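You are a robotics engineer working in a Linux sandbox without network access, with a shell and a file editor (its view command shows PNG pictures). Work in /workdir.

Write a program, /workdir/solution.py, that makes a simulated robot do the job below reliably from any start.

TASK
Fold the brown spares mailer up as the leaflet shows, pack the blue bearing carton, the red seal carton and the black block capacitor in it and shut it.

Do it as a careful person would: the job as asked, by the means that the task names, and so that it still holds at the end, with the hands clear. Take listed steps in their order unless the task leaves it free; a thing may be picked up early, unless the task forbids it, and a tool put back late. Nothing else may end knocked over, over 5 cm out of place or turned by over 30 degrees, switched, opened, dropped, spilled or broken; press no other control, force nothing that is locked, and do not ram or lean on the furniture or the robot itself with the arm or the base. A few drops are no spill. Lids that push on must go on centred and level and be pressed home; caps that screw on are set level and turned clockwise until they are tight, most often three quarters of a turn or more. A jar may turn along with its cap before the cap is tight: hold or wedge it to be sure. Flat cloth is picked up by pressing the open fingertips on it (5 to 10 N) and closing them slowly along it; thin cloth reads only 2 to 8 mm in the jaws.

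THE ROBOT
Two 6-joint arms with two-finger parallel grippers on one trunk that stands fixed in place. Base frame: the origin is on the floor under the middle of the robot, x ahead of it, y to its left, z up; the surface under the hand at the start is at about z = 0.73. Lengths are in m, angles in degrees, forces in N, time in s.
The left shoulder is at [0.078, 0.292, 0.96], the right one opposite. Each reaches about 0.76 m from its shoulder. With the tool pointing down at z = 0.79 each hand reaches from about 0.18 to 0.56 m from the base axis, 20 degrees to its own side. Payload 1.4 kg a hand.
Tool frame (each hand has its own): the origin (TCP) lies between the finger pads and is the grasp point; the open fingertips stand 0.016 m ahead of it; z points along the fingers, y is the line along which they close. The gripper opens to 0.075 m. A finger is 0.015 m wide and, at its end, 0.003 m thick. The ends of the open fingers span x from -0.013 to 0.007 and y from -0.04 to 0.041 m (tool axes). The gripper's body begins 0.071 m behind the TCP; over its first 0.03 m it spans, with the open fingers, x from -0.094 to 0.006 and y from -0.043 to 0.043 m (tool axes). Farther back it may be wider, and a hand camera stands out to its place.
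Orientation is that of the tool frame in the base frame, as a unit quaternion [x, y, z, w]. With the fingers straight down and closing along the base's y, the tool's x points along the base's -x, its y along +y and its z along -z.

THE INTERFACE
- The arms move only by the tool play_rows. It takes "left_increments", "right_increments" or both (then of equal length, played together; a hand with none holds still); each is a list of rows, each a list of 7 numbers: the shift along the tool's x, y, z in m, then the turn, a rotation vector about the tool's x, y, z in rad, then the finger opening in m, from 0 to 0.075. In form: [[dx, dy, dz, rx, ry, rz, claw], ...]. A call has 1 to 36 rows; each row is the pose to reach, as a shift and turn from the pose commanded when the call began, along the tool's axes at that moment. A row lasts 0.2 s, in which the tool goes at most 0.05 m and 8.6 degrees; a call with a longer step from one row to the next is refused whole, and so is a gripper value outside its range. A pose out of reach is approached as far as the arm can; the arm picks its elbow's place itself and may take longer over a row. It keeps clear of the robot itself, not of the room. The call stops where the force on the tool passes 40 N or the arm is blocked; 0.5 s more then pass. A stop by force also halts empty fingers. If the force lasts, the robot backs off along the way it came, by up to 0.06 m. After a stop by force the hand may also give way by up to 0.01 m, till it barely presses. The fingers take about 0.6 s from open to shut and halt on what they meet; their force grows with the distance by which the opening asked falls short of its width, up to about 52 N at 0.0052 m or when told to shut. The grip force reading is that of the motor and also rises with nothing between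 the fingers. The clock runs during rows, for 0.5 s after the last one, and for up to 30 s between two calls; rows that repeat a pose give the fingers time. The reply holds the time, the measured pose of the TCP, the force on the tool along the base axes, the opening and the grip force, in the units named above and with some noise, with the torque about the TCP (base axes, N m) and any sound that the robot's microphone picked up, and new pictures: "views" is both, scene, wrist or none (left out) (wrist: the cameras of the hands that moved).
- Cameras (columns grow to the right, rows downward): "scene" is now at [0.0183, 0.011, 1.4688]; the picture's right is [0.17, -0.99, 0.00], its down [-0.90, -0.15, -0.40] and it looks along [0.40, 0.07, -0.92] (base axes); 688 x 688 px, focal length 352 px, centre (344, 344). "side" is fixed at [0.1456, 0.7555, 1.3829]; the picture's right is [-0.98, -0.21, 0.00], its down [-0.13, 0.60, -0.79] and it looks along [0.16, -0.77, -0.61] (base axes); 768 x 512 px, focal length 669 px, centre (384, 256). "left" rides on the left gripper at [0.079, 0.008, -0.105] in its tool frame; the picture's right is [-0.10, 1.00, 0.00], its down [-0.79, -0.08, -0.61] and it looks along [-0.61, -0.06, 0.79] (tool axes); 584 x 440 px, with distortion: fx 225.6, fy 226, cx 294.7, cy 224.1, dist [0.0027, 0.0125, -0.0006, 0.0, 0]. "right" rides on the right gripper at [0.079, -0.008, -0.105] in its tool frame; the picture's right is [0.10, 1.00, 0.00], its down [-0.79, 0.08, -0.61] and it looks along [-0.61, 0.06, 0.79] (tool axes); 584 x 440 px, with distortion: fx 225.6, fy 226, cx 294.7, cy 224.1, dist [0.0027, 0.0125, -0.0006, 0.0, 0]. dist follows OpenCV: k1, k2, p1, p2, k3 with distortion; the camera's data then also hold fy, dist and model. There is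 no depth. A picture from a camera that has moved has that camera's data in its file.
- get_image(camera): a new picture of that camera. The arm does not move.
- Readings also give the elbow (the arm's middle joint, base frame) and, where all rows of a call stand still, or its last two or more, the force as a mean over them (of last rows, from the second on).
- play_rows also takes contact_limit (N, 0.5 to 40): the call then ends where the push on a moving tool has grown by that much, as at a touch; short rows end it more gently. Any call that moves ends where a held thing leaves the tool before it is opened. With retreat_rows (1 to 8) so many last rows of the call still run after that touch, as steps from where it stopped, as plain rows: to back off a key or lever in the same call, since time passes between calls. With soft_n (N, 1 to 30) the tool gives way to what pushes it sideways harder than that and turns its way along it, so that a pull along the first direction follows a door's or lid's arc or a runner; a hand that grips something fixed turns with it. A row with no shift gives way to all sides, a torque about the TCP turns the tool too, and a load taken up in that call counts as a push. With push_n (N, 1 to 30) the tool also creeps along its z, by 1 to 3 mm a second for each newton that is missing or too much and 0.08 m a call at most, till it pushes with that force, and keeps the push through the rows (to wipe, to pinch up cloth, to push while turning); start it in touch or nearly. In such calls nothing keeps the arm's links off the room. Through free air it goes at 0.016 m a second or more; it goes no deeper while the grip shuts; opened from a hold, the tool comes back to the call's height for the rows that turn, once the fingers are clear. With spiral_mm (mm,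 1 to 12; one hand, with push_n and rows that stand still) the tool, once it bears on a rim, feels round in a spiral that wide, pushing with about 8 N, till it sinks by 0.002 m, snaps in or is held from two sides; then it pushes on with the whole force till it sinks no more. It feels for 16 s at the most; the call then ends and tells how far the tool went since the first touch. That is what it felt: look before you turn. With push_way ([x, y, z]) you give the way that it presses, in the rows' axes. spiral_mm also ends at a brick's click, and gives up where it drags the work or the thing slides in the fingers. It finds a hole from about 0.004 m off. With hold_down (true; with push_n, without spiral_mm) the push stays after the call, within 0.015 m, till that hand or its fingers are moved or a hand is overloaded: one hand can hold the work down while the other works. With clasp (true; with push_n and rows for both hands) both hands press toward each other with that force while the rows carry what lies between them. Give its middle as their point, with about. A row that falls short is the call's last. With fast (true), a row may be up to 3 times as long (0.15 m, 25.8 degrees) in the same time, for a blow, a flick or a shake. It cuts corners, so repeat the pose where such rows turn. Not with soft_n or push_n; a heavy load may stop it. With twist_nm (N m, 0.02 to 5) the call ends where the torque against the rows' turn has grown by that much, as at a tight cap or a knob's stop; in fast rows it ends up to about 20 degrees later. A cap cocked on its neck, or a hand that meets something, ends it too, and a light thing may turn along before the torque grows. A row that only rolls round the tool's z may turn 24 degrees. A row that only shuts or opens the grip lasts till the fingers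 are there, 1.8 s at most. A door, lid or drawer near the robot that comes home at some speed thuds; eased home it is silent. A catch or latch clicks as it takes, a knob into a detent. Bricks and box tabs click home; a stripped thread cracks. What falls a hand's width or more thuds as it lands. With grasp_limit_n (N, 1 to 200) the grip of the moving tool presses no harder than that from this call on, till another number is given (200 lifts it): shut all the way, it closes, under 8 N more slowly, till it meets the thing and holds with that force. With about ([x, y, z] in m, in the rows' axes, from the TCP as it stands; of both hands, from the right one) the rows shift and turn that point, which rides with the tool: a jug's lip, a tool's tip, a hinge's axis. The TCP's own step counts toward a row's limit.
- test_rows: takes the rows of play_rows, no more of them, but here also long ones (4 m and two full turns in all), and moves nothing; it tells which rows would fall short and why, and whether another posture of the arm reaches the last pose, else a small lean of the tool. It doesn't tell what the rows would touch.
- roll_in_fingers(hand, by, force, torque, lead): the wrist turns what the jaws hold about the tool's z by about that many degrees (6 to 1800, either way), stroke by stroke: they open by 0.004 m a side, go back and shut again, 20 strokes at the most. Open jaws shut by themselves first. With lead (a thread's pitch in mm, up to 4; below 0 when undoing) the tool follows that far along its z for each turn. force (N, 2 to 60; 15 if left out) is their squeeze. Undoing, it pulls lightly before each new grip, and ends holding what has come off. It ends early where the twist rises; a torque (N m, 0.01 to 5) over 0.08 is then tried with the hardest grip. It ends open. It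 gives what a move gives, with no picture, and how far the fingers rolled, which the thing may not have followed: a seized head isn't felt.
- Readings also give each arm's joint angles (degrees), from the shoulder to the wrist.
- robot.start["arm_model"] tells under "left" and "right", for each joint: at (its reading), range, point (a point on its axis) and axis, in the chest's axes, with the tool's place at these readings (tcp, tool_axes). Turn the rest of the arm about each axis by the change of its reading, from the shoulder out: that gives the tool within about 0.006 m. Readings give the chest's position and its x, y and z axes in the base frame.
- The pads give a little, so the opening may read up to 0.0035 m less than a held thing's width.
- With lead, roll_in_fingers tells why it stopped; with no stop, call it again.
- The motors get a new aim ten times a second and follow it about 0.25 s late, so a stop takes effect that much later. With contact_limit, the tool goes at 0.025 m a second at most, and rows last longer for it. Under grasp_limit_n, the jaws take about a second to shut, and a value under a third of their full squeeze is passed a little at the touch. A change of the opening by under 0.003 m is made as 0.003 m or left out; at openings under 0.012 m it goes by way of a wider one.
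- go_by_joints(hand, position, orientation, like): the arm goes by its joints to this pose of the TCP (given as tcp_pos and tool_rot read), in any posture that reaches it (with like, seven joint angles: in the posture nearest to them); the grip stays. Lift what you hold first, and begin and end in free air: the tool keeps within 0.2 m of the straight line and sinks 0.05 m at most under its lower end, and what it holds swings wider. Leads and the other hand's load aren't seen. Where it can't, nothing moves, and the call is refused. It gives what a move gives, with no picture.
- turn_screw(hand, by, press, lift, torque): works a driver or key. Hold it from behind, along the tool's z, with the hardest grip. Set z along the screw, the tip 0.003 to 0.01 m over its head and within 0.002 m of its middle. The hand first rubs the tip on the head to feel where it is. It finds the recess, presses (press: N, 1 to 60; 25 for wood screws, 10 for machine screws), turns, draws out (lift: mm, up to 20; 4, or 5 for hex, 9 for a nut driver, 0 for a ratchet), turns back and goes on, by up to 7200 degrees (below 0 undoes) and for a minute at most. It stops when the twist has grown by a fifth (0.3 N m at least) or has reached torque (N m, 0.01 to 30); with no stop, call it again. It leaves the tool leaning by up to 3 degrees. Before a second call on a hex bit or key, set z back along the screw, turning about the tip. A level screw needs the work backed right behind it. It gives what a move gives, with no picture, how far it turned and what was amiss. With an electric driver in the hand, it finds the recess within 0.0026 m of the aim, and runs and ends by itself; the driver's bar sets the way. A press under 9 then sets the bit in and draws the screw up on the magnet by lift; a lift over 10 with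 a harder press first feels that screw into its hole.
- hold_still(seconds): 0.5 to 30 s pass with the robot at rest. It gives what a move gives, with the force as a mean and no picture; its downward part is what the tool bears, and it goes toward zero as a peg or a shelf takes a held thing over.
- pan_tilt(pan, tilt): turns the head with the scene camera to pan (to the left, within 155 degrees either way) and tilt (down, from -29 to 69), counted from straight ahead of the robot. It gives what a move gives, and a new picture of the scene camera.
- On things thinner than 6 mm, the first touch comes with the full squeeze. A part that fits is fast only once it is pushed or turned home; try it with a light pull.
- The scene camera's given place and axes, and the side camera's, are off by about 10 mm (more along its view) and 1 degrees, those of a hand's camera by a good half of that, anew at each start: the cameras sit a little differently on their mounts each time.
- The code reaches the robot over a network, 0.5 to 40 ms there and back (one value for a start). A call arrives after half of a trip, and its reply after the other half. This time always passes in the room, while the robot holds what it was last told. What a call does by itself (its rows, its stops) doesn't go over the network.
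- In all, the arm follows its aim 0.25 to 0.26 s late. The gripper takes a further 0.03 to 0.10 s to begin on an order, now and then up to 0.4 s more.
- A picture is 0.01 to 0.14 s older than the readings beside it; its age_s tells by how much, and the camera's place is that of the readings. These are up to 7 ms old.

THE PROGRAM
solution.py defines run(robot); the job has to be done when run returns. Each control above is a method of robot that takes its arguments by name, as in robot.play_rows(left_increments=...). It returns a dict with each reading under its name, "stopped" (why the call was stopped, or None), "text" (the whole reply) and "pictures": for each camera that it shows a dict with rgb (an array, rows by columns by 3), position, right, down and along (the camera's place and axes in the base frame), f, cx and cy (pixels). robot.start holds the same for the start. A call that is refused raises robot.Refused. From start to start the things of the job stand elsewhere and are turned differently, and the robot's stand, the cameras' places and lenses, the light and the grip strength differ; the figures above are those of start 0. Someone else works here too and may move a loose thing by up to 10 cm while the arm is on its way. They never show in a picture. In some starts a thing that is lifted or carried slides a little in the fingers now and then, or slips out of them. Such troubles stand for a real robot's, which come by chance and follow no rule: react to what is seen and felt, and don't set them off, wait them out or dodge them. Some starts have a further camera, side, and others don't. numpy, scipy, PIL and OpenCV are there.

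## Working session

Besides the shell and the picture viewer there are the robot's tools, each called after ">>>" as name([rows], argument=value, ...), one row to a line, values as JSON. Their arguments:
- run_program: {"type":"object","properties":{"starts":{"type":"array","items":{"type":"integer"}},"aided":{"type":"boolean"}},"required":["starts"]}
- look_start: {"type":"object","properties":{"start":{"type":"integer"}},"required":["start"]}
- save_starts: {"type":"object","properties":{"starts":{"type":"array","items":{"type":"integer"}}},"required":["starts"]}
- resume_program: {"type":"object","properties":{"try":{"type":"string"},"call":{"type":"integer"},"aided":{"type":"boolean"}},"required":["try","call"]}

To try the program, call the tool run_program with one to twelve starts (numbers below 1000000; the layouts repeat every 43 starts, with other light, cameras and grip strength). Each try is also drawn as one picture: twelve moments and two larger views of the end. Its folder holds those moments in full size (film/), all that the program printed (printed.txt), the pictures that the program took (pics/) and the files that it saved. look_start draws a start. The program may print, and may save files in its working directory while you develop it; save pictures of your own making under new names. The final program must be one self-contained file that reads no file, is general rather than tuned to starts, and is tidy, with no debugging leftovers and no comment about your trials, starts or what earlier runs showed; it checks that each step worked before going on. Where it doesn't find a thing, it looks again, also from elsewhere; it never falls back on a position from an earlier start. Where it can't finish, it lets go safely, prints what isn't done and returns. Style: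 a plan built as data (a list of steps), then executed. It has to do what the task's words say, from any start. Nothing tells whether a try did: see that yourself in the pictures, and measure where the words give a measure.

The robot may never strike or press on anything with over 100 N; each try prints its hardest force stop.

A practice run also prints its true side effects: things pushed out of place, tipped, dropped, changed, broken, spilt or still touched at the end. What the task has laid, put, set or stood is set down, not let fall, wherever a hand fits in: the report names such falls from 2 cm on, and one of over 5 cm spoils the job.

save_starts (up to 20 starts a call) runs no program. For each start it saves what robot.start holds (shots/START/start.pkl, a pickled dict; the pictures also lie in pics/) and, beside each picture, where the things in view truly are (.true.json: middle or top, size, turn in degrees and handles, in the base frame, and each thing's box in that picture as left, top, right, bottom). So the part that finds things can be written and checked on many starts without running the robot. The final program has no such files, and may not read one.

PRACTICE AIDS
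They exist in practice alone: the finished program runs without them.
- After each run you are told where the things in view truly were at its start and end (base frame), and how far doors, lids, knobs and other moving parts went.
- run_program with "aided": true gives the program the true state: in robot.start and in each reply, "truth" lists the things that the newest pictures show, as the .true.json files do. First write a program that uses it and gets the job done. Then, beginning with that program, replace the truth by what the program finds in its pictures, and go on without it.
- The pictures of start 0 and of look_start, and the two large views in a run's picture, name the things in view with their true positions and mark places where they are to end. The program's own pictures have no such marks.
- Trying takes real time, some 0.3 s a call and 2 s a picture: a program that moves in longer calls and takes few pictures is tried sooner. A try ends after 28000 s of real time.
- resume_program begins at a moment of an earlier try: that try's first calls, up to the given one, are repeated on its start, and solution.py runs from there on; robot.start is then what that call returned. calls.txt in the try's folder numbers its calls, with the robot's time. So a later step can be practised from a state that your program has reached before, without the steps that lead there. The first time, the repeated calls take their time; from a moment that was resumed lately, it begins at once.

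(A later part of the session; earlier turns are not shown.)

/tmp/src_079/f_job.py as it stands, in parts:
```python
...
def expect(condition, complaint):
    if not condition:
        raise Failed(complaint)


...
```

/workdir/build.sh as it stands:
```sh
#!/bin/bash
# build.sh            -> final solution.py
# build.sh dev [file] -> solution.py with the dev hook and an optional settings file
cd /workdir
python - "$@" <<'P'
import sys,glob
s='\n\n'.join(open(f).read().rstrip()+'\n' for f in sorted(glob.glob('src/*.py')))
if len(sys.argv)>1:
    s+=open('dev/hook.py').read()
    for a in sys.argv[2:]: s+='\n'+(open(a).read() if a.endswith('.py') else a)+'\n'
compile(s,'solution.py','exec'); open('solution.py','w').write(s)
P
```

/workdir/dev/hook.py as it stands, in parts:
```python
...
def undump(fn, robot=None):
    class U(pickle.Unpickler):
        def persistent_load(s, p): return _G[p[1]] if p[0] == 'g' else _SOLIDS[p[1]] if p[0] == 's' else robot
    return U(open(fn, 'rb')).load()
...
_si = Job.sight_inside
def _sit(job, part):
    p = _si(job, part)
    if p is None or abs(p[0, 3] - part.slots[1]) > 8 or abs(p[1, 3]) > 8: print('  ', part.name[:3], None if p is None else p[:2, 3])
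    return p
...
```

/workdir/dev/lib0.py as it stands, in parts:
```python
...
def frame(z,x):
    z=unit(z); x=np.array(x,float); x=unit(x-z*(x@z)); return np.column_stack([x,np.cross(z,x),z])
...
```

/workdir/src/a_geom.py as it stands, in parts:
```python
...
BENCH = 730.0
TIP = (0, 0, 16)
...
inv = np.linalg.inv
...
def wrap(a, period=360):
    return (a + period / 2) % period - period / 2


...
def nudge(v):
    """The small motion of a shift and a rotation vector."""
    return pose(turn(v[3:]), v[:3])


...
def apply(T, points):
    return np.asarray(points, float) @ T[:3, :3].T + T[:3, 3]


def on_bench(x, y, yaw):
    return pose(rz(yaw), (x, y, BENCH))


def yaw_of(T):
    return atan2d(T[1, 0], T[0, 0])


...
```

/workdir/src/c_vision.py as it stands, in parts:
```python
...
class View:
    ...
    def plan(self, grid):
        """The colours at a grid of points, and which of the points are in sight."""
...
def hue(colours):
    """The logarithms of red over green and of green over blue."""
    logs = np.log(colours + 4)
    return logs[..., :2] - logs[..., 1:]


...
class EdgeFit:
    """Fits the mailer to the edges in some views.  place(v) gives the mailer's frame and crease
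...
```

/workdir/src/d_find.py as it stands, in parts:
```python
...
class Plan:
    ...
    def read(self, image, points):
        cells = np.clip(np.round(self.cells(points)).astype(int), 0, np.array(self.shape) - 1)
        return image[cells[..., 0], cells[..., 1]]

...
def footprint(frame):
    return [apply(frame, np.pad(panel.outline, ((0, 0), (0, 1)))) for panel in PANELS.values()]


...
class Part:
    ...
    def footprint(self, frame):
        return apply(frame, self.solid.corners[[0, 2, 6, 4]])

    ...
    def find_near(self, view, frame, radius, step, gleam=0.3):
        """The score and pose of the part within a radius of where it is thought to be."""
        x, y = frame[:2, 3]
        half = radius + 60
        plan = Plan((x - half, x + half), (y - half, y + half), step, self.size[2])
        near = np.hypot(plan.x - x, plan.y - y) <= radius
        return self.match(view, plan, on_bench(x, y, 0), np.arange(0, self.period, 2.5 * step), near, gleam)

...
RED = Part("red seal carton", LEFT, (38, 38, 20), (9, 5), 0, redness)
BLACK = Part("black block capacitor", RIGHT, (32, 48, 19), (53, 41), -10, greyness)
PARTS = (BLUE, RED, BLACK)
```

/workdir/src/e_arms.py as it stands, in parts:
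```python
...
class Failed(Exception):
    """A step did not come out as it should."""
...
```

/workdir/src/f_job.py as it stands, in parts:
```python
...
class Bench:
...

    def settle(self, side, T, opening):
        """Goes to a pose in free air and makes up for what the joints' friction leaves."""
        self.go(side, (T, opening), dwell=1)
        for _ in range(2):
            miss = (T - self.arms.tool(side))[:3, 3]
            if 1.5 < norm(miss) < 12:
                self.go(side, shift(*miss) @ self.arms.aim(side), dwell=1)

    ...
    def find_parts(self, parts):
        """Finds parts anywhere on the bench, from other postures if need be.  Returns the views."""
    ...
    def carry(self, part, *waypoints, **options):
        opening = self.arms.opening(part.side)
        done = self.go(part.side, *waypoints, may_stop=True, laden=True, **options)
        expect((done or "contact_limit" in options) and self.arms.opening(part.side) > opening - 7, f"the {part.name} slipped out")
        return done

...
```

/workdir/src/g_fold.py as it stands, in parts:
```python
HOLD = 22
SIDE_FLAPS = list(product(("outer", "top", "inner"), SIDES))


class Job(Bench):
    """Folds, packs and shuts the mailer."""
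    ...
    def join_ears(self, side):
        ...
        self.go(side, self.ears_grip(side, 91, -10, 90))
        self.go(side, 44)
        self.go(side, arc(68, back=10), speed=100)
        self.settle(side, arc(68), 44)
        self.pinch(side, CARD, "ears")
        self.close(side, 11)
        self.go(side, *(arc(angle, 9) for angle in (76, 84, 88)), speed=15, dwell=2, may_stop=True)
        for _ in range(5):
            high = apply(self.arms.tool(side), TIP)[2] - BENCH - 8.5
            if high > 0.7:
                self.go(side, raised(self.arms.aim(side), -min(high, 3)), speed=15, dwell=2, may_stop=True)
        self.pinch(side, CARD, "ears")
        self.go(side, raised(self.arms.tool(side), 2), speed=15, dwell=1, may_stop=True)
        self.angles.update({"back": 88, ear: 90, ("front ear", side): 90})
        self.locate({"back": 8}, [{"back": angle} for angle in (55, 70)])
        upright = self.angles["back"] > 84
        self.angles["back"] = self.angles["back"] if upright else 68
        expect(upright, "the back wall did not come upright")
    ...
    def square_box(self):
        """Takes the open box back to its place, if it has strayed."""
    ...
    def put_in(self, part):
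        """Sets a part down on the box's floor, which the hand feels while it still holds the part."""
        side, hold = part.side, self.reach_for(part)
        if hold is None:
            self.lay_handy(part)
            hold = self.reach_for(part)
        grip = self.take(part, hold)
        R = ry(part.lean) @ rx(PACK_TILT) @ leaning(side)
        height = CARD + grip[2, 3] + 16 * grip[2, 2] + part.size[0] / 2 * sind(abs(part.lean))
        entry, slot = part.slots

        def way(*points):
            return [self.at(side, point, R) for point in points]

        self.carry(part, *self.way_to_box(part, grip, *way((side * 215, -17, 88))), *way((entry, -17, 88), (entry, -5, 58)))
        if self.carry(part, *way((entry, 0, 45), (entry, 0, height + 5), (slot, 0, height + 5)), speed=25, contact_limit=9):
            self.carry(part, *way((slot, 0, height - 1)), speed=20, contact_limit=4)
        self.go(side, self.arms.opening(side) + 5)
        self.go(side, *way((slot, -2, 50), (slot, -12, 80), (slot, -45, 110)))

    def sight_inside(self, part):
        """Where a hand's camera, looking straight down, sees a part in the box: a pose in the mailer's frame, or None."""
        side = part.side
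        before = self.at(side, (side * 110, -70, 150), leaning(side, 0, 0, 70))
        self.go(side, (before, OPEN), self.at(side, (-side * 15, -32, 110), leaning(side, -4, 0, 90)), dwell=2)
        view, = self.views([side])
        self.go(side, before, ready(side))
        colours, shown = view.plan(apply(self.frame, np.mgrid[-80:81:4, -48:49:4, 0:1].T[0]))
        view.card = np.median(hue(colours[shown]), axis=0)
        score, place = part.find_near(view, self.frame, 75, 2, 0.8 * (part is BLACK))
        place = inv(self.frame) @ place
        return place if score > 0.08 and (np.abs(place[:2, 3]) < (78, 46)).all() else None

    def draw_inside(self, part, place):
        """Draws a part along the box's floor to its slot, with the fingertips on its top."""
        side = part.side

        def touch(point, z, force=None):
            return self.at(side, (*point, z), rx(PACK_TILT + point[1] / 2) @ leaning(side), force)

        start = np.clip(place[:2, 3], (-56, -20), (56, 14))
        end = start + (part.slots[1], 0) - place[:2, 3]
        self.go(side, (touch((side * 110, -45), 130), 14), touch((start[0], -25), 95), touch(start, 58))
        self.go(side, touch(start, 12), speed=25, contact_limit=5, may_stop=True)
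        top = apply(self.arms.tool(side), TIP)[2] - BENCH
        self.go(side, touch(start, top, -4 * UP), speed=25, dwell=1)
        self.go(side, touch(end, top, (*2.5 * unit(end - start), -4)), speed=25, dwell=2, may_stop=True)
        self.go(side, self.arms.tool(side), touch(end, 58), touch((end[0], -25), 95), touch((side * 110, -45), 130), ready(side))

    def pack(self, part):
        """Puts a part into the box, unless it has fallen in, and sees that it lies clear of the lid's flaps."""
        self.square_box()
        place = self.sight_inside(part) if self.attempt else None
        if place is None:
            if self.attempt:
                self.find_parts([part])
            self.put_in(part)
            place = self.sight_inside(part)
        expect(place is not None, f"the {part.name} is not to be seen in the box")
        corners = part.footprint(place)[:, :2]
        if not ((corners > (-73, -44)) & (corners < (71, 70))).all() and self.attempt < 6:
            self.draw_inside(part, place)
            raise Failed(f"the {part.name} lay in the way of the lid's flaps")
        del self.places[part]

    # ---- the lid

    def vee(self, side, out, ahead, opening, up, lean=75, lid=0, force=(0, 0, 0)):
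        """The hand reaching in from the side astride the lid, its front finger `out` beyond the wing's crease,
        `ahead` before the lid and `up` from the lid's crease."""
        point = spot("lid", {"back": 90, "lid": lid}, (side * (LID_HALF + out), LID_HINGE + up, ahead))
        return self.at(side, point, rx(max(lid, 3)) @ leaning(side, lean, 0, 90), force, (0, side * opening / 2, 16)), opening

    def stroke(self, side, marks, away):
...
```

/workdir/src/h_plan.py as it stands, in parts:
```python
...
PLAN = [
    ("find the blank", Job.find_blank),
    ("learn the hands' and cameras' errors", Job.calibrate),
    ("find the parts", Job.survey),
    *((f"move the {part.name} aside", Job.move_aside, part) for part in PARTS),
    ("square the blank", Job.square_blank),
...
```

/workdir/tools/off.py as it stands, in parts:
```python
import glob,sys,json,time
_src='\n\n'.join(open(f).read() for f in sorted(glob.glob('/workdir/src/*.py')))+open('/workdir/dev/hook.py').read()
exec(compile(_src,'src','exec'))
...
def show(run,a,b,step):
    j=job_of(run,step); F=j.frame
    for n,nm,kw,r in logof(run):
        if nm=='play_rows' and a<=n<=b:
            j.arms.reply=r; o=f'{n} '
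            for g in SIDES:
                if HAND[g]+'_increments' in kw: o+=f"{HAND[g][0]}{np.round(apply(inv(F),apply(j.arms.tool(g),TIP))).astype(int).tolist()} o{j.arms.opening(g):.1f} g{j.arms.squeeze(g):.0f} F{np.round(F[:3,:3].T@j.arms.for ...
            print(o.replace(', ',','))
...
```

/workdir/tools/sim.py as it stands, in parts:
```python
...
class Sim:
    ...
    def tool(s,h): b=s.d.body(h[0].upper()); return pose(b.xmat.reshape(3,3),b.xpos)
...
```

```bash
cd /workdir; cat > /tmp/acc.py <<'E'
exec(open('/workdir/tools/off.py').read())
out=[]
for d in sorted(glob.glob('/workdir/runs/1[012]*_start*')):
    if not 109<=int(d[14:17])<=121: continue
    for f in sorted(glob.glob(d+'/look_*.pkl')):
        try: l=undump(f)
        except Exception: continue
        if l['caller']!='sight_inside' or 'm' not in l['truth']: continue
        part=[p for p in PARTS if p.name in l['step']][0]
        if part.name not in l['truth']: continue
        m,t=l['truth']['m'],l['truth'][part.name]
        M=on_bench(m['centre'][0]*1e3,m['centre'][1]*1e3,m['yaw']); true=inv(M)@on_bench(t['centre'][0]*1e3,t['centre'][1]*1e3,t['yaw'])
        view,=l['views']; F=l['frame']
        view.card0=view.card.copy()
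        fit=EdgeFit([view],lambda v:(F@nudge((v[0],v[1],0,0,0,v[2])),l['angles']),(5,5,2),(12,9,6,4,4))
        colours, shown = view.plan(apply(F, np.mgrid[-80:81:4, -48:49:4, 0:1].T[0]))
        view.card = np.median(hue(colours[shown]), axis=0)
        score, place = part.find_near(view, F, 75, 2, 0.8 * (part is BLACK))
        s2,p2=part.find_near(view, place, 4, 1, 0.8 * (part is BLACK))
        e=[(inv(A)@B)[:2,3]-true[:2,3] for A,B in ((F,place),(F,p2),(fit.frame,p2))]
        out.append((part.name[:3],true[0,3],*np.ravel(e)))
        print(d[14:],part.name[:3],np.round(true[:2,3]),f'{score:.2f}',*e,f'{fit.share:.2f} yaw {wrap(yaw_of(p2)-yaw_of(F),90):.1f}/{wrap(yaw_of(true),90):.1f}')
for n in ('blu','red','bla'):
    a=np.array([o[1:] for o in out if o[0]==n]); print(n,len(a),'median',np.median(a,0),'mad',1.48*np.median(abs(a-np.median(a,0)),0))
E
python /tmp/acc.py | tail -70
```

```text
117_start108 blu [-44.  -5.] 0.56 [4.9 3. ] [2.9 3. ] [-1.2  4.4] 0.25 yaw -1.7/-1.0
117_start108 red [7. 0.] 0.49 [2.  0.9] [3.  1.9] [0.  1.2] 0.18 yaw -1.7/-0.0
117_start108 bla [49.  4.] 0.29 [-3.9  1.7] [-0.9  0.7] [1.3 0.3] 0.39 yaw 0.5/1.0Traceback (most recent call last):
  File "/tmp/acc.py", line 9, in <module>
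    part=[p for p in PARTS if p.name in l['step']][0]
         ~~~~~~~~~~~~~~~~~~~~~~~~~~~~~~~~~~~~~~~~~^^^
IndexError: list index out of range
```

```bash
cd /workdir; sed -i "s/        part=\[p for p in PARTS if p.name in l\['step'\]\]\[0\]/        part=([p for p in PARTS if p.name in l['step']] or [None])[0]\n        if part is None: continue/" /tmp/acc.py; python /tmp/acc.py | tail -70
```

```text
117_start108 blu [-44.  -5.] 0.56 [4.9 3. ] [2.9 3. ] [-1.2  4.4] 0.25 yaw -1.7/-1.0
117_start108 red [7. 0.] 0.49 [2.  0.9] [3.  1.9] [0.  1.2] 0.18 yaw -1.7/-0.0
117_start108 bla [49.  4.] 0.29 [-3.9  1.7] [-0.9  0.7] [1.3 0.3] 0.39 yaw 0.5/1.0
118_start108 blu [-49.  -2.] 0.59 [2.  1.1] [1. 1.] [ 0.9 -2. ] 0.25 yaw 2.5/4.0
118_start108 blu [-48.  -3.] 0.52 [1.  1.5] [-1.   0.5] [-1.9 -2.4] 0.21 yaw 2.9/4.0
118_start108 blu [-49.  -3.] 0.53 [-2.2 -2.7] [-3.2 -2.6] [-2.8 -5.5] 0.28 yaw 3.5/4.0
118_start108 blu [-49.  -3.] 0.55 [1.9 1.3] [-0.1  1.4] [1.6 4. ] 0.28 yaw 3.4/4.0
119_start108 blu [-403. -104.] -0.11 [396.6  31. ] [396.7  27. ] [394.1  26.6] 0.21 yaw -44.2/-4.0
119_start108 blu [-44.  -9.] 0.19 [2.8 3. ] [2.8 4. ] [0.4 4.5] 0.22 yaw 38.3/-2.0
119_start108 blu [-44.  -9.] 0.21 [2.8 5. ] [1.8 5. ] [1.8 6.2] 0.24 yaw 38.2/-2.0
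119_start108 blu [-44.  -9.] 0.21 [2.8 5. ] [1.8 5. ] [1.  7.4] 0.25 yaw 35.7/-2.0
119_start108 blu [-43. -36.] 0.00 [110.   56.7] [109.9  60.7] [102.9  62.1] 0.02 yaw 36.4/1.0
119_start108 blu [-31. -25.] 0.56 [-0.4 -0.4] [-1.4  0.6] [-1.4  4.9] 0.28 yaw -0.0/-3.0
119_start108 blu [-31. -24.] 0.56 [-2.7 -1.1] [-2.7 -1.1] [-1.6  3. ] 0.23 yaw -0.7/-2.0
119_start108 blu [-32. -24.] 0.55 [-1.7 -1.1] [-2.7 -0.1] [-1.7  4.1] 0.27 yaw -0.7/-1.0
120_start215 blu [-45.   1.] 0.53 [4.  2.7] [3.  2.7] [3.6 2.3] 0.33 yaw 1.2/-1.0
120_start215 red [7. 3.] 0.45 [4. 2.] [4. 1.] [1.9 0.3] 0.26 yaw -1.1/-2.0
120_start215 bla [45.  4.] 0.48 [-2.   0.4] [-1.   1.4] [2.2 0.1] 0.24 yaw 1.3/2.0
120_start216 blu [-44.   2.] 0.56 [ 3.  -1.6] [ 1.  -1.6] [3.  2.7] 0.25 yaw 0.5/1.0
120_start216 red [3. 2.] 0.47 [-2. -3.] [-2. -2.] [-0.1  2.9] 0.28 yaw 0.4/0.0
120_start216 bla [49.  4.] 0.25 [-3.9 -4.5] [-2.9 -4.5] [-0.4 -3.5] 0.29 yaw 0.4/-0.0
120_start217 blu [-43.  -1.] 0.61 [ 2.  -0.6] [ 0.  -0.6] [-1.   1.4] 0.22 yaw 0.2/0.0
120_start217 red [5. 0.] 0.56 [ 0.  -1.2] [ 0.  -1.2] [-2.4  2.5] 0.23 yaw 0.0/1.0
120_start217 bla [47.  2.] 0.49 [-2.  -0.8] [-1.  -1.8] [ 1.9 -4. ] 0.25 yaw -0.2/1.0
120_start218 blu [-44.   0.] 0.51 [1.  0.9] [-0.   0.9] [-0.2 -0.5] 0.27 yaw 0.2/-0.0
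120_start218 red [ 4. -1.] 0.47 [-1.  -0.1] [-2.   0.9] [0.2 0.5] 0.25 yaw 0.3/2.0
120_start218 bla [44.  2.] 0.47 [-1.  -0.4] [-1.  -1.4] [2.7 0.3] 0.30 yaw 0.5/0.0
120_start219 blu [-45.  -2.] 0.53 [4.  4.9] [2.  3.9] [0.  1.9] 0.19 yaw 0.5/-0.0
120_start219 red [ 3. -3.] 0.51 [0.  4.1] [1.1 3.1] [0.8 1.8] 0.19 yaw 0.4/-0.0
120_start219 bla [59. 21.] 0.80 [-20.1 -20.2] [-17.1 -20.2] [-16.9 -23. ] 0.01 yaw -2.3/27.0
120_start220 blu [-44.  -0.] 0.56 [ 3.1 -0.9] [2. 0.] [0.5 2.4] 0.22 yaw 0.3/-1.0
120_start220 red [3. 2.] 0.63 [ 4.1 -1.1] [ 3.1 -0.1] [1.6 3.5] 0.25 yaw 0.3/-0.0
120_start220 bla [46.  1.] 0.46 [-1.  -2.2] [ 0.  -1.2] [ 1.3 -4.2] 0.26 yaw 0.3/-2.0
120_start221 blu [-42.   1.] 0.54 [ 1.  -1.9] [-1.  -0.9] [0.5 0.3] 0.29 yaw 0.2/-1.0
120_start221 red [ 7. -1.] 0.36 [-2.  -1.9] [-2.  -1.9] [-2.6  1.3] 0.42 yaw -2.2/-3.0
120_start221 bla [49.  3.] 0.34 [-2.1 -4. ] [-1.1 -4. ] [ 1.1 -0. ] 0.24 yaw 0.2/1.0
120_start222 blu [-44.  -1.] 0.54 [3. 1.] [1. 1.] [-0.5  1. ] 0.19 yaw -1.5/-1.0
120_start222 red [4. 0.] 0.49 [-1. -1.] [-2. -0.] [-4.8  1.2] 0.20 yaw 1.1/-0.0
120_start222 bla [44.  6.] 0.28 [-1.   0.2] [-0.1  1.2] [0.9 1.1] 0.24 yaw 1.3/1.0
120_start223 blu [-43.   2.] 0.54 [ 2.  -0.6] [-0.  -1.6] [1.4 1.6] 0.38 yaw 0.1/-0.0
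120_start223 red [ 5. -4.] 0.46 [-1.9 -0.8] [-1.9 -0.8] [-0.7  2.1] 0.37 yaw -0.0/-1.0
120_start223 bla [47.  3.] 0.32 [-2.1 -0.4] [-2.1 -0.4] [-1.1 -1. ] 0.32 yaw 0.0/-0.0
120_start224 blu [-42.   1.] 0.57 [ 1.1 -1.8] [ 1.1 -1.8] [1.2 1. ] 0.28 yaw 0.3/-0.0
120_start224 red [ 6. -2.] 0.58 [-1.1 -1.2] [-1.1 -1.2] [1.3 0. ] 0.33 yaw -2.3/-3.0
120_start224 bla [47. -1.] 0.50 [-2.1  0.5] [-2.1  0.5] [-0.9 -1.1] 0.20 yaw 0.2/-1.0
120_start225 blu [-43.  -1.] 0.55 [ 2.1 -2.1] [ 0.  -1.1] [0.6 0.5] 0.29 yaw 0.5/-0.0
120_start225 red [ 3. -0.] 0.44 [ 0.  -0.9] [ 0.  -0.9] [0.2 1.6] 0.32 yaw 0.6/-1.0
120_start225 bla [47. -1.] 0.46 [-2.   0.2] [-2.   0.2] [ 1.6 -1.6] 0.25 yaw 0.5/-1.0
120_start226 blu [-44.  -4.] 0.61 [3.  0.5] [2.  0.5] [1.1 3.2] 0.19 yaw 0.3/2.0
120_start226 red [6. 0.] 0.51 [-1.  -1.1] [ 0.  -2.1] [-1.   0.3] 0.23 yaw 0.1/0.0
120_start226 bla [46.  4.] 0.38 [-0.9 -2.7] [ 1.1 -2.7] [ 1.5 -0.6] 0.31 yaw 0.1/1.0
121_start219 blu [-45.  -3.] 0.55 [2.1 3.8] [2.1 3.8] [0.5 4.1] 0.26 yaw 0.5/-1.0
121_start219 red [ 3. -3.] 0.52 [2.1 2.1] [2.1 3.1] [2.3 0.2] 0.22 yaw 0.5/2.0
121_start219 bla [45.  3.] 0.45 [-2.1  0.1] [-1.1 -0.9] [-0.1 -4.2] 0.19 yaw 0.4/-0.0
blu 26 median [-43.9   2.1   0.9   1.    0.7   0.5   2.5] mad [1.5 1.5 3.  1.5 2.8 1.6 2.6]
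red 14 median [ 4.4 -0.5 -1.   0.  -0.5  0.1  1.3] mad [2.2 1.4 0.8 2.9 2.1 1.7 1.3]
bla 14 median [47.  -2.  -0.4 -1.  -1.   1.2 -1. ] mad [2.8 0.8 1.2 1.4 2.4 1.4 2. ]
```

```bash
cd /workdir; cat tools/ed.py; cp -r src /tmp/src_v2; python - <<'E'
import re
p='/workdir/src/g_fold.py'; s=open(p).read()
def sub(a,b):
    global s
    assert s.count(a)==1,(s.count(a),a); s=s.replace(a,b)
sub('''        if self.carry(part, *way((entry, 0, 45), (entry, 0, height + 5), (slot, 0, height + 5)), speed=25, contact_limit=9):
            self.carry(part, *way((slot, 0, height - 1)), speed=20, contact_limit=4)
''','''        if not self.carry(part, *way((entry, 0, 45), (entry, 0, height + 5), (slot, 0, height + 5)), speed=25, contact_limit=9):
            self.carry(part, *way((slot, 0, self.tip_height(side) + 2)), speed=25, contact_limit=9)
        self.carry(part, *way((slot, 0, height - 1)), speed=20, contact_limit=4)
''')
sub('''    def sight_inside(self, part):
        """Where a hand's camera, looking straight down, sees a part in the box: a pose in the mailer's frame, or None."""
        side = part.side
''','''    def sight_inside(self, last):
        """Where a hand's camera, looking straight down, sees a part and those before it in the box, in the mailer's frame."""
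        side, places = last.side, {}
''')
sub('''        score, place = part.find_near(view, self.frame, 75, 2, 0.8 * (part is BLACK))
        place = inv(self.frame) @ place
        return place if score > 0.08 and (np.abs(place[:2, 3]) < (78, 46)).all() else None
''','''        for part in PARTS[:PARTS.index(last) + 1]:
            score, place = part.find_near(view, self.frame, 75, 2, 0.8 * (part is BLACK))
            place = inv(self.frame) @ place
            if score > 0.08 and (np.abs(place[:2, 3]) < (78, 46)).all():
                places[part] = place
        return places
''')
sub('''        top = apply(self.arms.tool(side), TIP)[2] - BENCH
''','''        top = self.tip_height(side)
''')
sub('''            high = apply(self.arms.tool(side), TIP)[2] - BENCH - 8.5
''','''            high = self.tip_height(side) - 8.5
''')
a=s.index('    def pack(self, part):'); b=s.index('    # ---- the lid')
s=s[:a]+'''    def pack(self, part):
        """Puts a part into the box, unless it has fallen in, and sees that all in it lies clear of the lid's flaps."""
        self.square_box()
        inside = self.sight_inside(part) if self.attempt else {}
        if part not in inside:
            if self.attempt:
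                self.find_parts([part])
            self.put_in(part)
            inside = self.sight_inside(part)
        expect(part in inside, f"the {part.name} is not to be seen in the box")
        for packed, place in inside.items():
            corners = packed.footprint(place)[:, :2]
            if not ((corners > BETWEEN_FLAPS[0]) & (corners < BETWEEN_FLAPS[1])).all() and self.attempt < 6:
                self.draw_inside(packed, place)
                raise Failed(f"the {packed.name} lay in the way of the lid's flaps")
        del self.places[part]

'''+s[b:]
sub('''HOLD = 22
''','''HOLD = 22
BETWEEN_FLAPS = ((-68, -44), (66, 70))
''')
open(p,'w').write(s)
p='/workdir/src/f_job.py'; s=open(p).read()
sub('''    def settle(self''','''    def tip_height(self, side):
        return apply(self.arms.tool(side), TIP)[2] - BENCH

    def settle(self''')
open(p,'w').write(s)
p='/workdir/dev/hook.py'; s=open(p).read()
a=s.index('def _sit(')
s=s[:a]+'''SHOW_INSIDE = False
def _sit(job, last):
    P = _si(job, last); T = job.arms.robot.truth; m = T.get('m')
    def true(part):
        t = T.get(part.name)
        if not (m and t): return ''
        X = inv(on_bench(m['centre'][0] * 1e3, m['centre'][1] * 1e3, m['yaw'])) @ on_bench(t['centre'][0] * 1e3, t['centre'][1] * 1e3, t['yaw'])
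        return f"/{X[0,3]:.0f},{X[1,3]:.0f},{wrap(yaw_of(X),90):.0f}"
    if SHOW_INSIDE or last not in P or any(abs(p[0, 3] - part.slots[1]) > 8 or abs(p[1, 3]) > 8 for part, p in P.items()):
        print('  ', *(f"{part.name[:3]} {p[0,3]:.0f},{p[1,3]:.0f},{wrap(yaw_of(p),90):.0f}{true(part)}" for part, p in P.items()))
    return P
Job.sight_inside = _sit
'''
open(p,'w').write(s)
E
cat > /tmp/acc2.py <<'E'
exec(open('/workdir/tools/off.py').read())
for d in sorted(glob.glob('/workdir/runs/1[23]*_start*')):
    for f in sorted(glob.glob(d+'/look_*.pkl')):
        try: l=undump(f)
        except Exception: continue
        if l['caller']!='sight_inside' or 'black' not in l['step']: continue
        view,=l['views']; F=l['frame']; T=l['truth']; m=T.get('m')
        colours, shown = view.plan(apply(F, np.mgrid[-80:81:4, -48:49:4, 0:1].T[0]))
        view.card = np.median(hue(colours[shown]), axis=0); o=d[14:]
        for part in PARTS:
            score, place = part.find_near(view, F, 75, 2, 0.8 * (part is BLACK)); p=inv(F)@place; c=part.footprint(p)[:,:2]
            o+=f" | {score:.2f} {p[0,3]:.0f},{p[1,3]:.0f},{wrap(yaw_of(p),90):.0f}"
            if m and part.name in T:
                t=T[part.name]; X=inv(on_bench(m['centre'][0]*1e3,m['centre'][1]*1e3,m['yaw']))@on_bench(t['centre'][0]*1e3,t['centre'][1]*1e3,t['yaw']); o+=f"/{X[0,3]:.0f}"
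            if part is not RED: o+=f" e{np.abs(c[:,0]).max():.0f}"
            if not ((c > BETWEEN_FLAPS[0]) & (c < BETWEEN_FLAPS[1])).all(): o+=' OUT'
        print(o)
E
python /tmp/acc2.py
```

```text
def sub(fn,a,b):
    s=open(fn).read(); assert s.count(a)==1,(fn,a,s.count(a)); open(fn,'w').write(s.replace(a,b))
def block(fn,start,end,new):
    s=open(fn).read(); i=s.index(start); k=s.index(end,i+1) if end else len(s); open(fn,'w').write(s[:i]+new+s[k:])
A,B,C,D,E,F,G,H=['/workdir/src/'+n+'.py' for n in ('a_geom','b_model','c_vision','d_find','e_arms','f_job','g_fold','h_plan')]
K='/workdir/dev/hook.py'
120_start215 | 0.61 -47,2,1/-44 e70 OUT | 0.53 -3,5,-4/-1 | 0.48 43,4,1/45 e59
120_start216 | 0.47 -49,1,0/-44 e71 OUT | 0.22 -3,1,-5/2 | 0.25 45,-1,-5/49 e63
120_start217 | 0.65 -45,-1,-0/-44 e67 | 0.61 -3,1,-5/-1 | 0.49 45,1,-0/47 e61
120_start218 | 0.60 -49,-1,1/-45 e71 OUT | 0.56 -5,1,-4/-3 | 0.47 43,1,1/44 e59
120_start219 | 0.00 -25,63,0/355 e47 OUT | 0.00 -39,5,20/36 | 0.80 39,1,-5/59 e57
120_start220 | 0.65 -47,-1,0/-45 e69 OUT | 0.60 -3,3,-5/-2 | 0.46 45,-1,0/46 e61
120_start221 | 0.55 -45,-3,0/-43 e67 | 0.26 -1,-1,-5/0 | 0.34 47,-1,0/49 e63
120_start222 | 0.60 -47,-0,1/-45 e69 OUT | 0.42 -5,3,-4/-2 | 0.28 43,6,-4/44 e60
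120_start223 | 0.59 -47,1,0/-43 e69 OUT | 0.46 -3,-3,-5/-0 | 0.32 45,3,-5/47 e63
120_start224 | 0.60 -47,1,-5/-44 e71 OUT | 0.56 -1,-3,-5/2 | 0.50 45,-1,-5/47 e63
120_start225 | 0.61 -47,-1,1/-45 e69 OUT | 0.58 -5,1,-4/-2 | 0.46 45,-1,-4/47 e63
120_start226 | 0.61 -45,-5,0/-44 e67 | 0.55 -1,-1,-5/-1 | 0.38 45,1,0/46 e61
121_start219 | 0.64 -49,-1,0/-46 e71 OUT | 0.56 -3,-1,0/-1 | 0.45 43,3,0/45 e59
122_start227 | 0.55 -47,-3,0 e69 OUT | 0.56 -3,-1,-5 | 0.44 45,-1,0 e61
122_start228 | 0.57 -47,-2,1 e69 OUT | 0.48 -3,1,-4 | 0.43 43,-0,-4 e61
122_start229 | 0.63 -47,-1,0 e69 OUT | 0.61 -5,1,-5 | 0.46 43,1,5 e61
122_start230 | 0.62 -43,-1,0 e65 | 0.35 -1,1,-5 | 0.32 43,1,-5 e61
122_start231 | 0.59 -47,-4,1 e69 OUT | 0.58 -1,-1,1 | 0.49 43,-0,6 e61
122_start232 | 0.64 -43,-1,0 e65 | 0.52 1,1,-5 | 0.42 47,1,0 e63
122_start233 | 0.47 -51,-1,0 e73 OUT | 0.31 -5,-1,0 | 0.44 41,3,-5 e59
122_start234 | 0.56 -49,-1,-0 e71 OUT | 0.57 -5,-1,-5 | 0.41 43,1,-5 e61
122_start235 | 0.62 -49,1,0 e71 OUT | 0.55 -5,3,-5 | 0.32 41,3,10 e61
122_start236 | 0.58 -45,-2,1 e67 | 0.51 -3,-1,-4 | 0.40 43,-0,1 e59
122_start237 | 0.54 -49,-3,0 e71 OUT | 0.14 -3,3,-5 | 0.20 43,5,0 e59
122_start238 | 0.58 -47,-2,1 e69 OUT | 0.58 -1,-1,1 | 0.48 43,-2,6 e62
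123_start239 | 0.60 -45,1,-0 e67 | 0.53 -3,-1,-5 | 0.37 45,-1,-5 e63
123_start240 | 0.52 -43,-3,6 e67 | 0.58 1,-3,-4 | -0.10 -55,-2,-4 e73 OUT
123_start240 | 0.57 -47,-1,1 e69 OUT | 0.59 -5,-1,-4 | 0.37 41,1,-4 e59
123_start241 | 0.55 -45,3,-0 e67 | 0.52 -3,5,-5 | 0.39 43,3,-5 e61
123_start242 | 0.63 -45,1,1 e67 | 0.60 -1,-3,-4 | 0.43 45,3,11 e65
123_start243 | 0.61 -47,3,-4 e71 OUT | 0.46 -3,1,-4 | 0.42 43,1,-4 e61
123_start244 | 0.56 -47,1,0 e69 OUT | 0.49 -5,1,-5 | 0.44 43,1,-5 e61
123_start245 | 0.62 -45,3,0 e67 | 0.62 -3,3,-5 | 0.50 43,-1,5 e61
123_start246 | 0.48 -49,1,-0 e71 OUT | 0.60 -3,3,-0 | 0.40 43,13,-0 e59
123_start247 | 0.60 -45,-2,1 e67 | 0.51 -3,-1,-4 | 0.42 43,2,-4 e61
123_start248 | 0.62 -47,-4,1 e69 OUT | 0.54 -3,-1,-4 | 0.42 45,-2,-4 e63
123_start249 | 0.61 -47,-2,1 e69 OUT | 0.54 -3,3,-4 | 0.40 45,2,1 e61
123_start250 | 0.62 -49,3,1 e71 OUT | 0.59 -7,5,-4 | 0.43 41,5,-4 e59
125_start262 | 0.54 -47,-1,0 e69 OUT | 0.11 -3,-1,-5 | 0.21 43,3,0 e59
125_start263 | 0.48 -47,1,0 e69 OUT | 0.16 1,1,-5 | 0.31 47,-1,0 e63
125_start264 | 0.60 -45,-1,0 e67 | 0.55 -3,1,-5 | 0.34 43,1,-5 e61
125_start265 | 0.56 -45,0,1 e67 | 0.47 -3,5,-4 | 0.38 41,3,1 e57
125_start266 | 0.62 -47,-3,0 e69 OUT | 0.57 -5,1,-5 | 0.37 45,3,0 e61
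125_start267 | 0.41 -47,1,0 e69 OUT | 0.11 -5,-1,-5 | 0.35 43,-1,0 e59
125_start268 | 0.52 -45,1,-5 e69 OUT | 0.45 -1,-1,-5 | -0.07 -55,1,0 e71 OUT
125_start268 | 0.52 -47,1,-5 e71 OUT | 0.45 -1,-3,-5 | -0.09 -13,-73,35 e40 OUT
125_start268 | 0.47 -47,1,-5 e71 OUT | 0.48 -1,-1,0 | -0.07 -57,-1,5 e75 OUT
125_start268 | 0.55 -45,1,0 e67 | 0.43 -1,-1,-5 | -0.07 -55,3,-5 e73 OUT
125_start268 | 0.49 -47,1,-5 e71 OUT | 0.45 -1,-1,5 | -0.10 -1,-73,10 e27 OUT
125_start268 | 0.50 -45,1,0 e67 | 0.46 -1,-1,5 | -0.08 -55,1,0 e71 OUT
125_start268 | 0.51 -45,1,-5 e69 OUT | 0.42 1,-1,0 | -0.04 -55,1,0 e71 OUT
125_start268 | 0.48 -47,1,-5 e71 OUT | 0.46 -1,-3,-5 | -0.09 -55,-5,0 e71 OUT
125_start269 | 0.63 -47,-1,0 e69 OUT | 0.58 -3,1,-5 | 0.51 43,1,5 e61
125_start270 | 0.57 -45,1,0 e67 | 0.33 -3,3,-5 | 0.36 43,-1,0 e59
125_start271 | 0.63 -47,-2,1 e69 OUT | 0.55 -5,1,-9 | 0.48 43,-2,1 e59
125_start272 | 0.59 -47,-4,1 e69 OUT | 0.54 -5,1,-4 | 0.43 43,2,1 e59
125_start273 | 0.57 -43,1,-4 e67 | 0.60 3,3,1 | -0.14 -51,0,1 e67
125_start273 | 0.52 -47,3,1 e69 OUT | 0.54 -1,5,-9 | 0.21 37,5,31 e63
126_start268 | 0.49 -45,1,0 e67 | 0.43 -1,-1,-5 | -0.07 -55,-5,0 e71 OUT
126_start268 | 0.60 -49,1,-0 e71 OUT | 0.37 -5,-1,-5 | 0.45 43,1,-0 e59
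127_start263 | 0.31 -51,-1,0 e73 OUT | 0.32 -17,-3,0 | 0.22 65,-17,0 e81 OUT
127_start263 | 0.30 -51,-1,0 e73 OUT | 0.36 -15,-1,0 | 0.19 33,3,0 e49
128_start263 | 0.13 -39,5,-14 e66 | 0.08 -65,-12,1 OUT | 0.23 57,-12,1 e73 OUT
128_start263 | 0.14 -39,5,-19 e67 | 0.08 -53,-11,1 OUT | 0.18 37,1,-44 e65
131_start274 | 0.52 -47,-3,0 e69 OUT | 0.46 -1,-1,-5 | 0.34 45,1,-5 e63
131_start275 | 0.57 -43,3,0 e65 | 0.43 1,1,-5 | 0.40 43,1,-5 e61
131_start276 | 0.65 -47,2,1 e69 OUT | 0.52 -3,1,-4 | 0.48 41,6,6 e59
131_start277 | 0.64 -43,-1,0 e65 | 0.55 1,1,0 | 0.44 45,1,-5 e63
131_start278 | 0.62 -45,-1,0 e67 | 0.49 -3,1,-5 | 0.44 45,1,0 e61
131_start279 | 0.64 -45,-1,0 e67 | 0.63 -3,1,-5 | 0.49 45,-1,0 e61
131_start280 | 0.65 -45,-2,1 e67 | 0.57 -3,1,-4 | 0.38 43,6,-4 e61
131_start281 | 0.61 -45,-4,1 e67 | 0.64 -1,-1,1 | 0.45 45,4,1 e61
131_start282 | 0.50 -49,1,0 e71 OUT | 0.39 -3,-1,-5 | 0.40 43,-1,-5 e61
131_start283 | 0.56 -47,-3,0 e69 OUT | 0.54 -5,1,-5 | 0.47 43,-1,5 e61
131_start284 | 0.57 -47,-1,0 e69 OUT | 0.55 -3,5,-5 | 0.45 47,5,0 e63
131_start285 | 0.64 -45,-1,0 e67 | 0.50 -3,1,-5 | 0.38 43,3,5 e61
```

```bash
cd /workdir; python - <<'E'
exec(open('/workdir/tools/ed.py').read())
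sub(G,'''        """Where a hand's camera, looking straight down, sees a part and those before it in the box, in the mailer's frame."""
''','''        """Where a hand's camera, looking straight down into the box, sees the parts that this hand has packed up to
        the last: poses in the mailer's frame."""
''')
sub(G,'''            if score > 0.08 and (np.abs(place[:2, 3]) < (78, 46)).all():
''','''            if part.side == side and score > 0.08 and (np.abs(place[:2, 3]) < (78, 46)).all():
''')
sub(G,"sees that all in it lies clear","sees that the parts lie clear")
E
sed -e "s/'black' not in/'red' not in/" -e "s/for part in PARTS:/for part in PARTS[:2]:/" /tmp/acc2.py > /tmp/acc3.py; python /tmp/acc3.py | awk '{print}' | cut -c5- | paste - - | column -t -s$'\t'
```

```text
bash: column: command not found
```

```bash
cd /workdir; python /tmp/acc3.py | cut -c10-
```

```text
215 | 0.51 -39,2,1/-45 e62 | 0.45 11,5,-4/7
216 | 0.57 -43,1,0/-44 e65 | 0.47 1,-1,5/3
217 | 0.61 -41,-1,0/-44 e63 | 0.56 5,-1,5/5
218 | 0.54 -45,1,0/-45 e67 | 0.47 3,-1,0/4
219 | 0.56 -41,1,0/-45 e63 | 0.51 3,1,-5/3
220 | 0.57 -41,-1,0/-45 e63 | 0.63 7,1,0/3
221 | 0.56 -41,-1,0/-43 e63 | 0.36 5,-3,5/7
222 | 0.56 -45,0,-4/-45 e68 OUT | 0.49 3,-1,1/4
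223 | 0.55 -43,1,-0/-43 e65 | 0.46 3,-5,5/5
224 | 0.53 -41,1,0/-43 e63 | 0.58 5,-3,-5/6
225 | 0.52 -43,-1,1/-45 e65 | 0.44 3,-1,-4/3
226 | 0.58 -41,-3,0/-44 e63 | 0.51 5,-1,-5/6
219 | 0.58 -43,1,0/-46 e65 | 0.52 5,-1,5/3
227 | 0.48 -45,1,-5 e69 OUT | 0.50 5,-1,-5
228 | 0.54 -43,-2,1 e65 | 0.43 1,-1,-4
229 | 0.62 -41,-1,0 e63 | 0.58 5,1,-5
230 | 0.59 -41,1,0 e63 | 0.53 7,1,5
231 | 0.55 -43,-1,1 e65 | 0.54 1,-1,-4
232 | 0.48 -43,-1,1 e65 | 0.46 5,-1,1
233 | 0.56 -45,-3,0 e67 | 0.45 3,-3,-5
234 | 0.61 -43,1,0 e65 | 0.55 5,-1,5
235 | 0.61 -39,1,0 e61 | -0.12 -15,-73,-45 OUT
235 | 0.63 -41,1,0 e63 | 0.48 5,1,5
236 | 0.58 -41,-2,1 e63 | 0.58 5,-1,6
237 | 0.57 -45,-3,0 e67 | 0.30 1,1,5
238 | 0.58 -43,2,-4 e66 | 0.54 3,1,-4
239 | 0.58 -43,1,-0 e65 | -0.13 -11,-73,-40 OUT
239 | 0.59 -43,1,-0 e65 | 0.55 1,-3,-5
240 | 0.55 -39,1,0 e61 | 0.43 7,1,-5
241 | 0.53 -43,1,-0 e65 | 0.43 1,1,-5
242 | 0.55 -39,1,0 e61 | 0.48 5,-3,5
243 | 0.56 -45,3,1 e67 | 0.34 3,-1,6
244 | 0.55 -43,1,0 e65 | 0.41 1,1,-5
245 | 0.55 -41,3,0 e63 | 0.50 3,-1,-5
246 | 0.56 -43,1,-0 e65 | 0.54 5,1,-5
247 | 0.55 -41,1,1 e63 | 0.50 7,-1,6
248 | 0.58 -41,-2,1 e63 | 0.50 5,-1,-4
249 | 0.54 -45,-2,1 e67 | 0.49 3,1,6
250 | 0.63 -43,3,0 e65 | 0.55 5,1,0
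262 | 0.61 -41,1,0 e63 | 0.50 5,1,-5
263 | 0.58 -41,1,0 e63 | 0.38 5,1,5
264 | 0.51 -41,-1,1 e63 | 0.38 5,1,6
265 | 0.57 -41,0,1 e63 | 0.49 9,1,6
266 | 0.61 -43,-3,0 e65 | 0.54 3,-1,-5
267 | 0.51 -41,1,0 e63 | -0.11 -17,-73,-45 OUT
267 | 0.52 -43,1,0 e65 | 0.32 3,-3,0
268 | 0.59 -43,1,0 e65 | 0.53 5,-1,5
269 | 0.60 -43,-1,-0 e65 | 0.55 5,1,5
270 | 0.53 -41,1,0 e63 | 0.46 5,3,-5
271 | 0.58 -43,-1,1 e65 | 0.54 1,-1,-4
272 | 0.59 -43,-2,1 e65 | 0.55 5,1,-4
273 | 0.53 -43,1,1 e65 | 0.45 3,3,-4
263 | 0.24 -39,-1,1 e61 | 0.42 -55,-14,1 OUT
263 | 0.49 -41,-1,0 e63 | 0.40 -5,-1,0
263 | 0.23 -41,-1,0 e63 | 0.43 -55,-13,-5 OUT
263 | 0.10 -39,1,0 e61 | 0.50 -47,-11,0
274 | 0.60 -41,1,0 e63 | 0.47 5,1,5
275 | 0.55 -43,1,0 e65 | 0.47 3,1,-5
276 | 0.57 -39,2,1 e61 | 0.50 5,-1,-4
277 | 0.57 -39,-1,0 e61 | 0.57 5,1,5
278 | 0.57 -41,-1,0 e63 | 0.43 5,1,-5
279 | 0.60 -43,-1,1 e65 | 0.58 5,-1,6
280 | 0.59 -41,-2,1 e63 | 0.55 7,1,1
281 | 0.57 -41,-1,1 e63 | 0.51 7,1,-4
282 | 0.54 -45,1,-0 e67 | 0.29 1,-3,5
283 | 0.55 -39,1,0 e61 | 0.50 5,1,-5
284 | 0.57 -43,-3,0 e65 | 0.53 3,3,-5
285 | 0.60 -43,-1,0 e65 | 0.52 5,1,5
```

```bash
cd /workdir; cat > dev/offslot.py <<'E'
_put = Job.put_in
def _offput(job, part):
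    slots = part.slots; part.slots = OFF.get(part.name[:3], slots)
    try: _put(job, part)
    finally: part.slots = slots
Job.put_in = _offput
SHOW_INSIDE = True
E
./build.sh dev dev/offslot.py "OFF={'blu':(-46,-50),'bla':(53,54)}" "VERBOSE=lambda i: i>27"; python - <<'E'
exec(open('/workdir/tools/off.py').read())
k=[s[0] for s in PLAN].index('pack the blue bearing carton')
for r in (275,278,279,281,283,285): print(r,k,undump(f'/workdir/runs/131_start{r}/state_{k:02d}.pkl')[1])
E
```

```text
275 19 363
278 19 329
279 19 315
281 19 320
283 19 307
285 19 361
```

>>> resume_program(try="131_start283", call=307, aided=true)

```text
start 283: the program ran to its end; ended at 660 s after 183 calls; force stops 0; side effects: none; picture: runs/137_start283/film.png
truly, at the start (base frame, m): brown spares mailer middle [0.428, -0.097, 0.731], turned -114.0 degrees; blue bearing carton middle [0.459, 0.213, 0.738], turned 10.0 degrees; brown spares mailer inside top [0.432, -0.098, 0.733], turned -114.0 degrees; red seal carton middle [0.29, 0.055, 0.74], turned 105.0 degrees; black block capacitor middle [0.601, -0.376, 0.739], turned -124.0 degrees; brown spares mailer right wall top middle [0.363, -0.243, 0.731], turned to -0.0 degrees (shut 90.0, open 0.0); brown spares mailer right outer wall middle [0.377, -0.211, 0.731], turned to -0.0 degrees (shut 90.0, open 0.0); brown spares mailer right inner wall middle [0.349, -0.274, 0.731], turned to -0.0 degrees (shut 90.0, open 0.0); brown spares mailer right front ear middle [0.308, -0.166, 0.731], turned to -0.0 degrees (shut 90.0, open 0.0); brown spares mailer left front ear middle [0.399, 0.039, 0.731], turned to -0.0 degrees (shut 90.0, open 0.0); brown spares mailer right back ear middle [0.457, -0.233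, 0.731], turned to 0.0 degrees (shut 90.0, open 0.0); brown spares mailer front wall middle [0.353, -0.063, 0.731], turned to 0.0 degrees (shut 90.0, open 0.0); brown spares mailer left outer wall middle [0.479, 0.018, 0.731], turned to -0.0 degrees (shut 90.0, open 0.0); brown spares mailer left wall top middle [0.493, 0.049, 0.731], turned to -0.0 degrees (shut 90.0, open 0.0); brown spares mailer back wall middle [0.504, -0.13, 0.731], turned to -0.0 degrees (shut 90.0, open 0.0); brown spares mailer right lid wing middle [0.535, -0.259, 0.731], turned to 0.0 degrees (shut 90.0, open 0.0)
truly, at the end (base frame, m): brown spares mailer middle [0.382, 0.008, 0.731], turned -85.0 degrees; brown spares mailer inside top [0.386, 0.008, 0.733], turned -85.0 degrees; red seal carton middle [0.382, 0.004, 0.743], turned -176.0 degrees; black block capacitor middle [0.387, -0.034, 0.742], turned -176.0 degrees; brown spares mailer left wall top middle [0.375, 0.098, 0.795], turned to 79.8 degrees (shut 90.0, open 0.0); brown spares mailer right wall top middle [0.39, -0.082, 0.795], turned to 81.1 degrees (shut 90.0, open 0.0); large former block middle [0.37, 0.39, 0.736], turned -8.0 degrees; brown spares mailer right front ear middle [0.361, -0.084, 0.762], turned to 89.5 degrees (shut 90.0, open 0.0); brown spares mailer left front ear middle [0.346, 0.095, 0.762], turned to 89.5 degrees (shut 90.0, open 0.0); brown spares mailer left outer wall middle [0.374, 0.101, 0.763], turned to 89.6 degrees (shut 90.0, open 0.0); brown spares mailer right outer wall middle [0.39, -0.085, 0.763], turned to 89.6 degrees (shut 90.0, open 0.0); brown spares mailer left inner wall middle [0.375, 0.094, 0.765], turned to 99.4 degrees (shut 90.0, open 0.0); brown spares mailer right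 inner wall middle [0.389, -0.078, 0.765], turned to 98.1 degrees (shut 90.0, open 0.0); brown spares mailer left lid wing middle [0.377, 0.087, 0.77], turned to 98.5 degrees (shut 90.0, open 0.0); brown spares mailer right lid wing middle [0.39, -0.068, 0.77], turned to 103.2 degrees (shut 90.0, open 0.0); brown spares mailer left back ear middle [0.403, 0.1, 0.761], turned to 89.5 degrees (shut 90.0, open 0.0)
truly, parts that move: brown spares mailer right wall top turns from 90 (shut) to 0 (open) degrees: -0 at the start, -0.1 to 99.1 on the way, 81.1 at the end; brown spares mailer right outer wall turns from 90 (shut) to 0 (open) degrees: -0 at the start, -0 to 90.4 on the way, 89.6 at the end; brown spares mailer right inner wall turns from 90 (shut) to 0 (open) degrees: -0 at the start, -0 to 111.6 on the way, 98.1 at the end; brown spares mailer right front ear turns from 90 (shut) to 0 (open) degrees: -0 at the start, -0 to 172 on the way, 89.5 at the end; brown spares mailer left front ear turns from 90 (shut) to 0 (open) degrees: -0 at the start, -0 to 172 on the way, 89.5 at the end; brown spares mailer right back ear turns from 90 (shut) to 0 (open) degrees: 0 at the start, 0 to 169.7 on the way, 89.5 at the end; brown spares mailer front wall turns from 90 (shut) to 0 (open) degrees: 0 at the start, -26.5 to 89.5 on the way, 89.2 at the end; brown spares mailer left outer wall turns from 90 (shut) to 0 (open) degrees: -0 at the start, -4.3 to 90.4 on the way, 89.6 at the end
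resume 131_start283/state_19.pkl 19
   blu -49,1,0/-48,1,1
19 [307-335] FAIL 383,-2,-90/384,9,-92 lid-2 tR87/81 :: pack the blue bearing carton: the blue bearing carton lay in the way of the lid's flaps
   blu -45,5,3/-47,1,2
19 [339-355] FAIL 379,0,-93/382,8,-91 lid-3 :: pack the blue bearing carton: the blue bearing carton lay in the way of the lid's flaps
   blu -45,1,2/-48,1,1
   blu -43,3,2/-48,1,1 red 7,1,2/4,1,0
   bla 53,1,-3/54,4,0
21 [386-414] FAIL 378,-1,-92/382,8,-91 lid4 wR6/0 :: pack the black block capacitor: the black block capacitor lay in the way of the lid's flaps
   bla 41,3,2/42,4,0
28 [479] shut the lid: 378,-1,-86/382,8,-85 lid92 tL89/80 tR88/81
UNDONE []
```

```bash
cd /workdir; python - <<'E'
exec(open('/workdir/tools/off.py').read())
show('137_start283',322,356,20)
show('137_start283',403,414,22)
E
```

```text
322 l[-46,-40,109] o48.8 g0 F[0,0,0] 
323 l[19,-25,110] o75.0 g0 F[-1,-2,0] 
325 l[-267,-118,200] o75.0 g0 F[-1,1,0] 
326 l[-49,4,60] o29.9 g0 F[-1,0,0] 
327 l[-49,5,25] o15.0 g0 F[0,-1,3] 
330 l[-48,4,24] o15.0 g0 F[0,-1,5] 
331 l[-37,2,25] o15.2 g1 F[-1,-1,2] 
332 l[-267,-117,200] o15.0 g0 F[0,-1,-1] 
336 l[-267,-115,200] o15.0 g0 F[0,-1,0] 
337 l[-267,-117,200] o15.0 g0 F[0,1,-1] 
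338 r[273,-97,200] o24.9 g0 F[0,0,0] 
339 r[272,-98,200] o24.9 g0 F[0,0,-1] 
343 l[15,-32,112] o74.8 g0 F[-1,0,0] 
345 l[-264,-118,199] o74.8 g0 F[0,0,0] 
346 l[-46,6,59] o28.6 g0 F[1,1,0] 
347 l[-47,6,25] o13.6 g0 F[0,-1,2] 
350 l[-46,5,25] o13.6 g0 F[1,0,3] 
351 l[-41,-3,24] o13.6 g0 F[-1,1,2] 
352 l[-268,-117,200] o13.6 g0 F[1,-1,-1] 
356 l[-268,-117,200] o13.6 g0 F[1,0,0] 
404 r[273,-97,200] o75.0 g0 F[-1,1,-1] 
405 r[54,2,57] o29.0 g0 F[1,-1,0] 
406 r[53,1,26] o14.1 g0 F[1,0,3] 
409 r[53,0,26] o13.9 g0 F[-1,1,2] 
410 r[38,-1,25] o14.1 g0 F[1,0,3] 
411 r[275,-98,201] o14.1 g0 F[0,1,0] 
```

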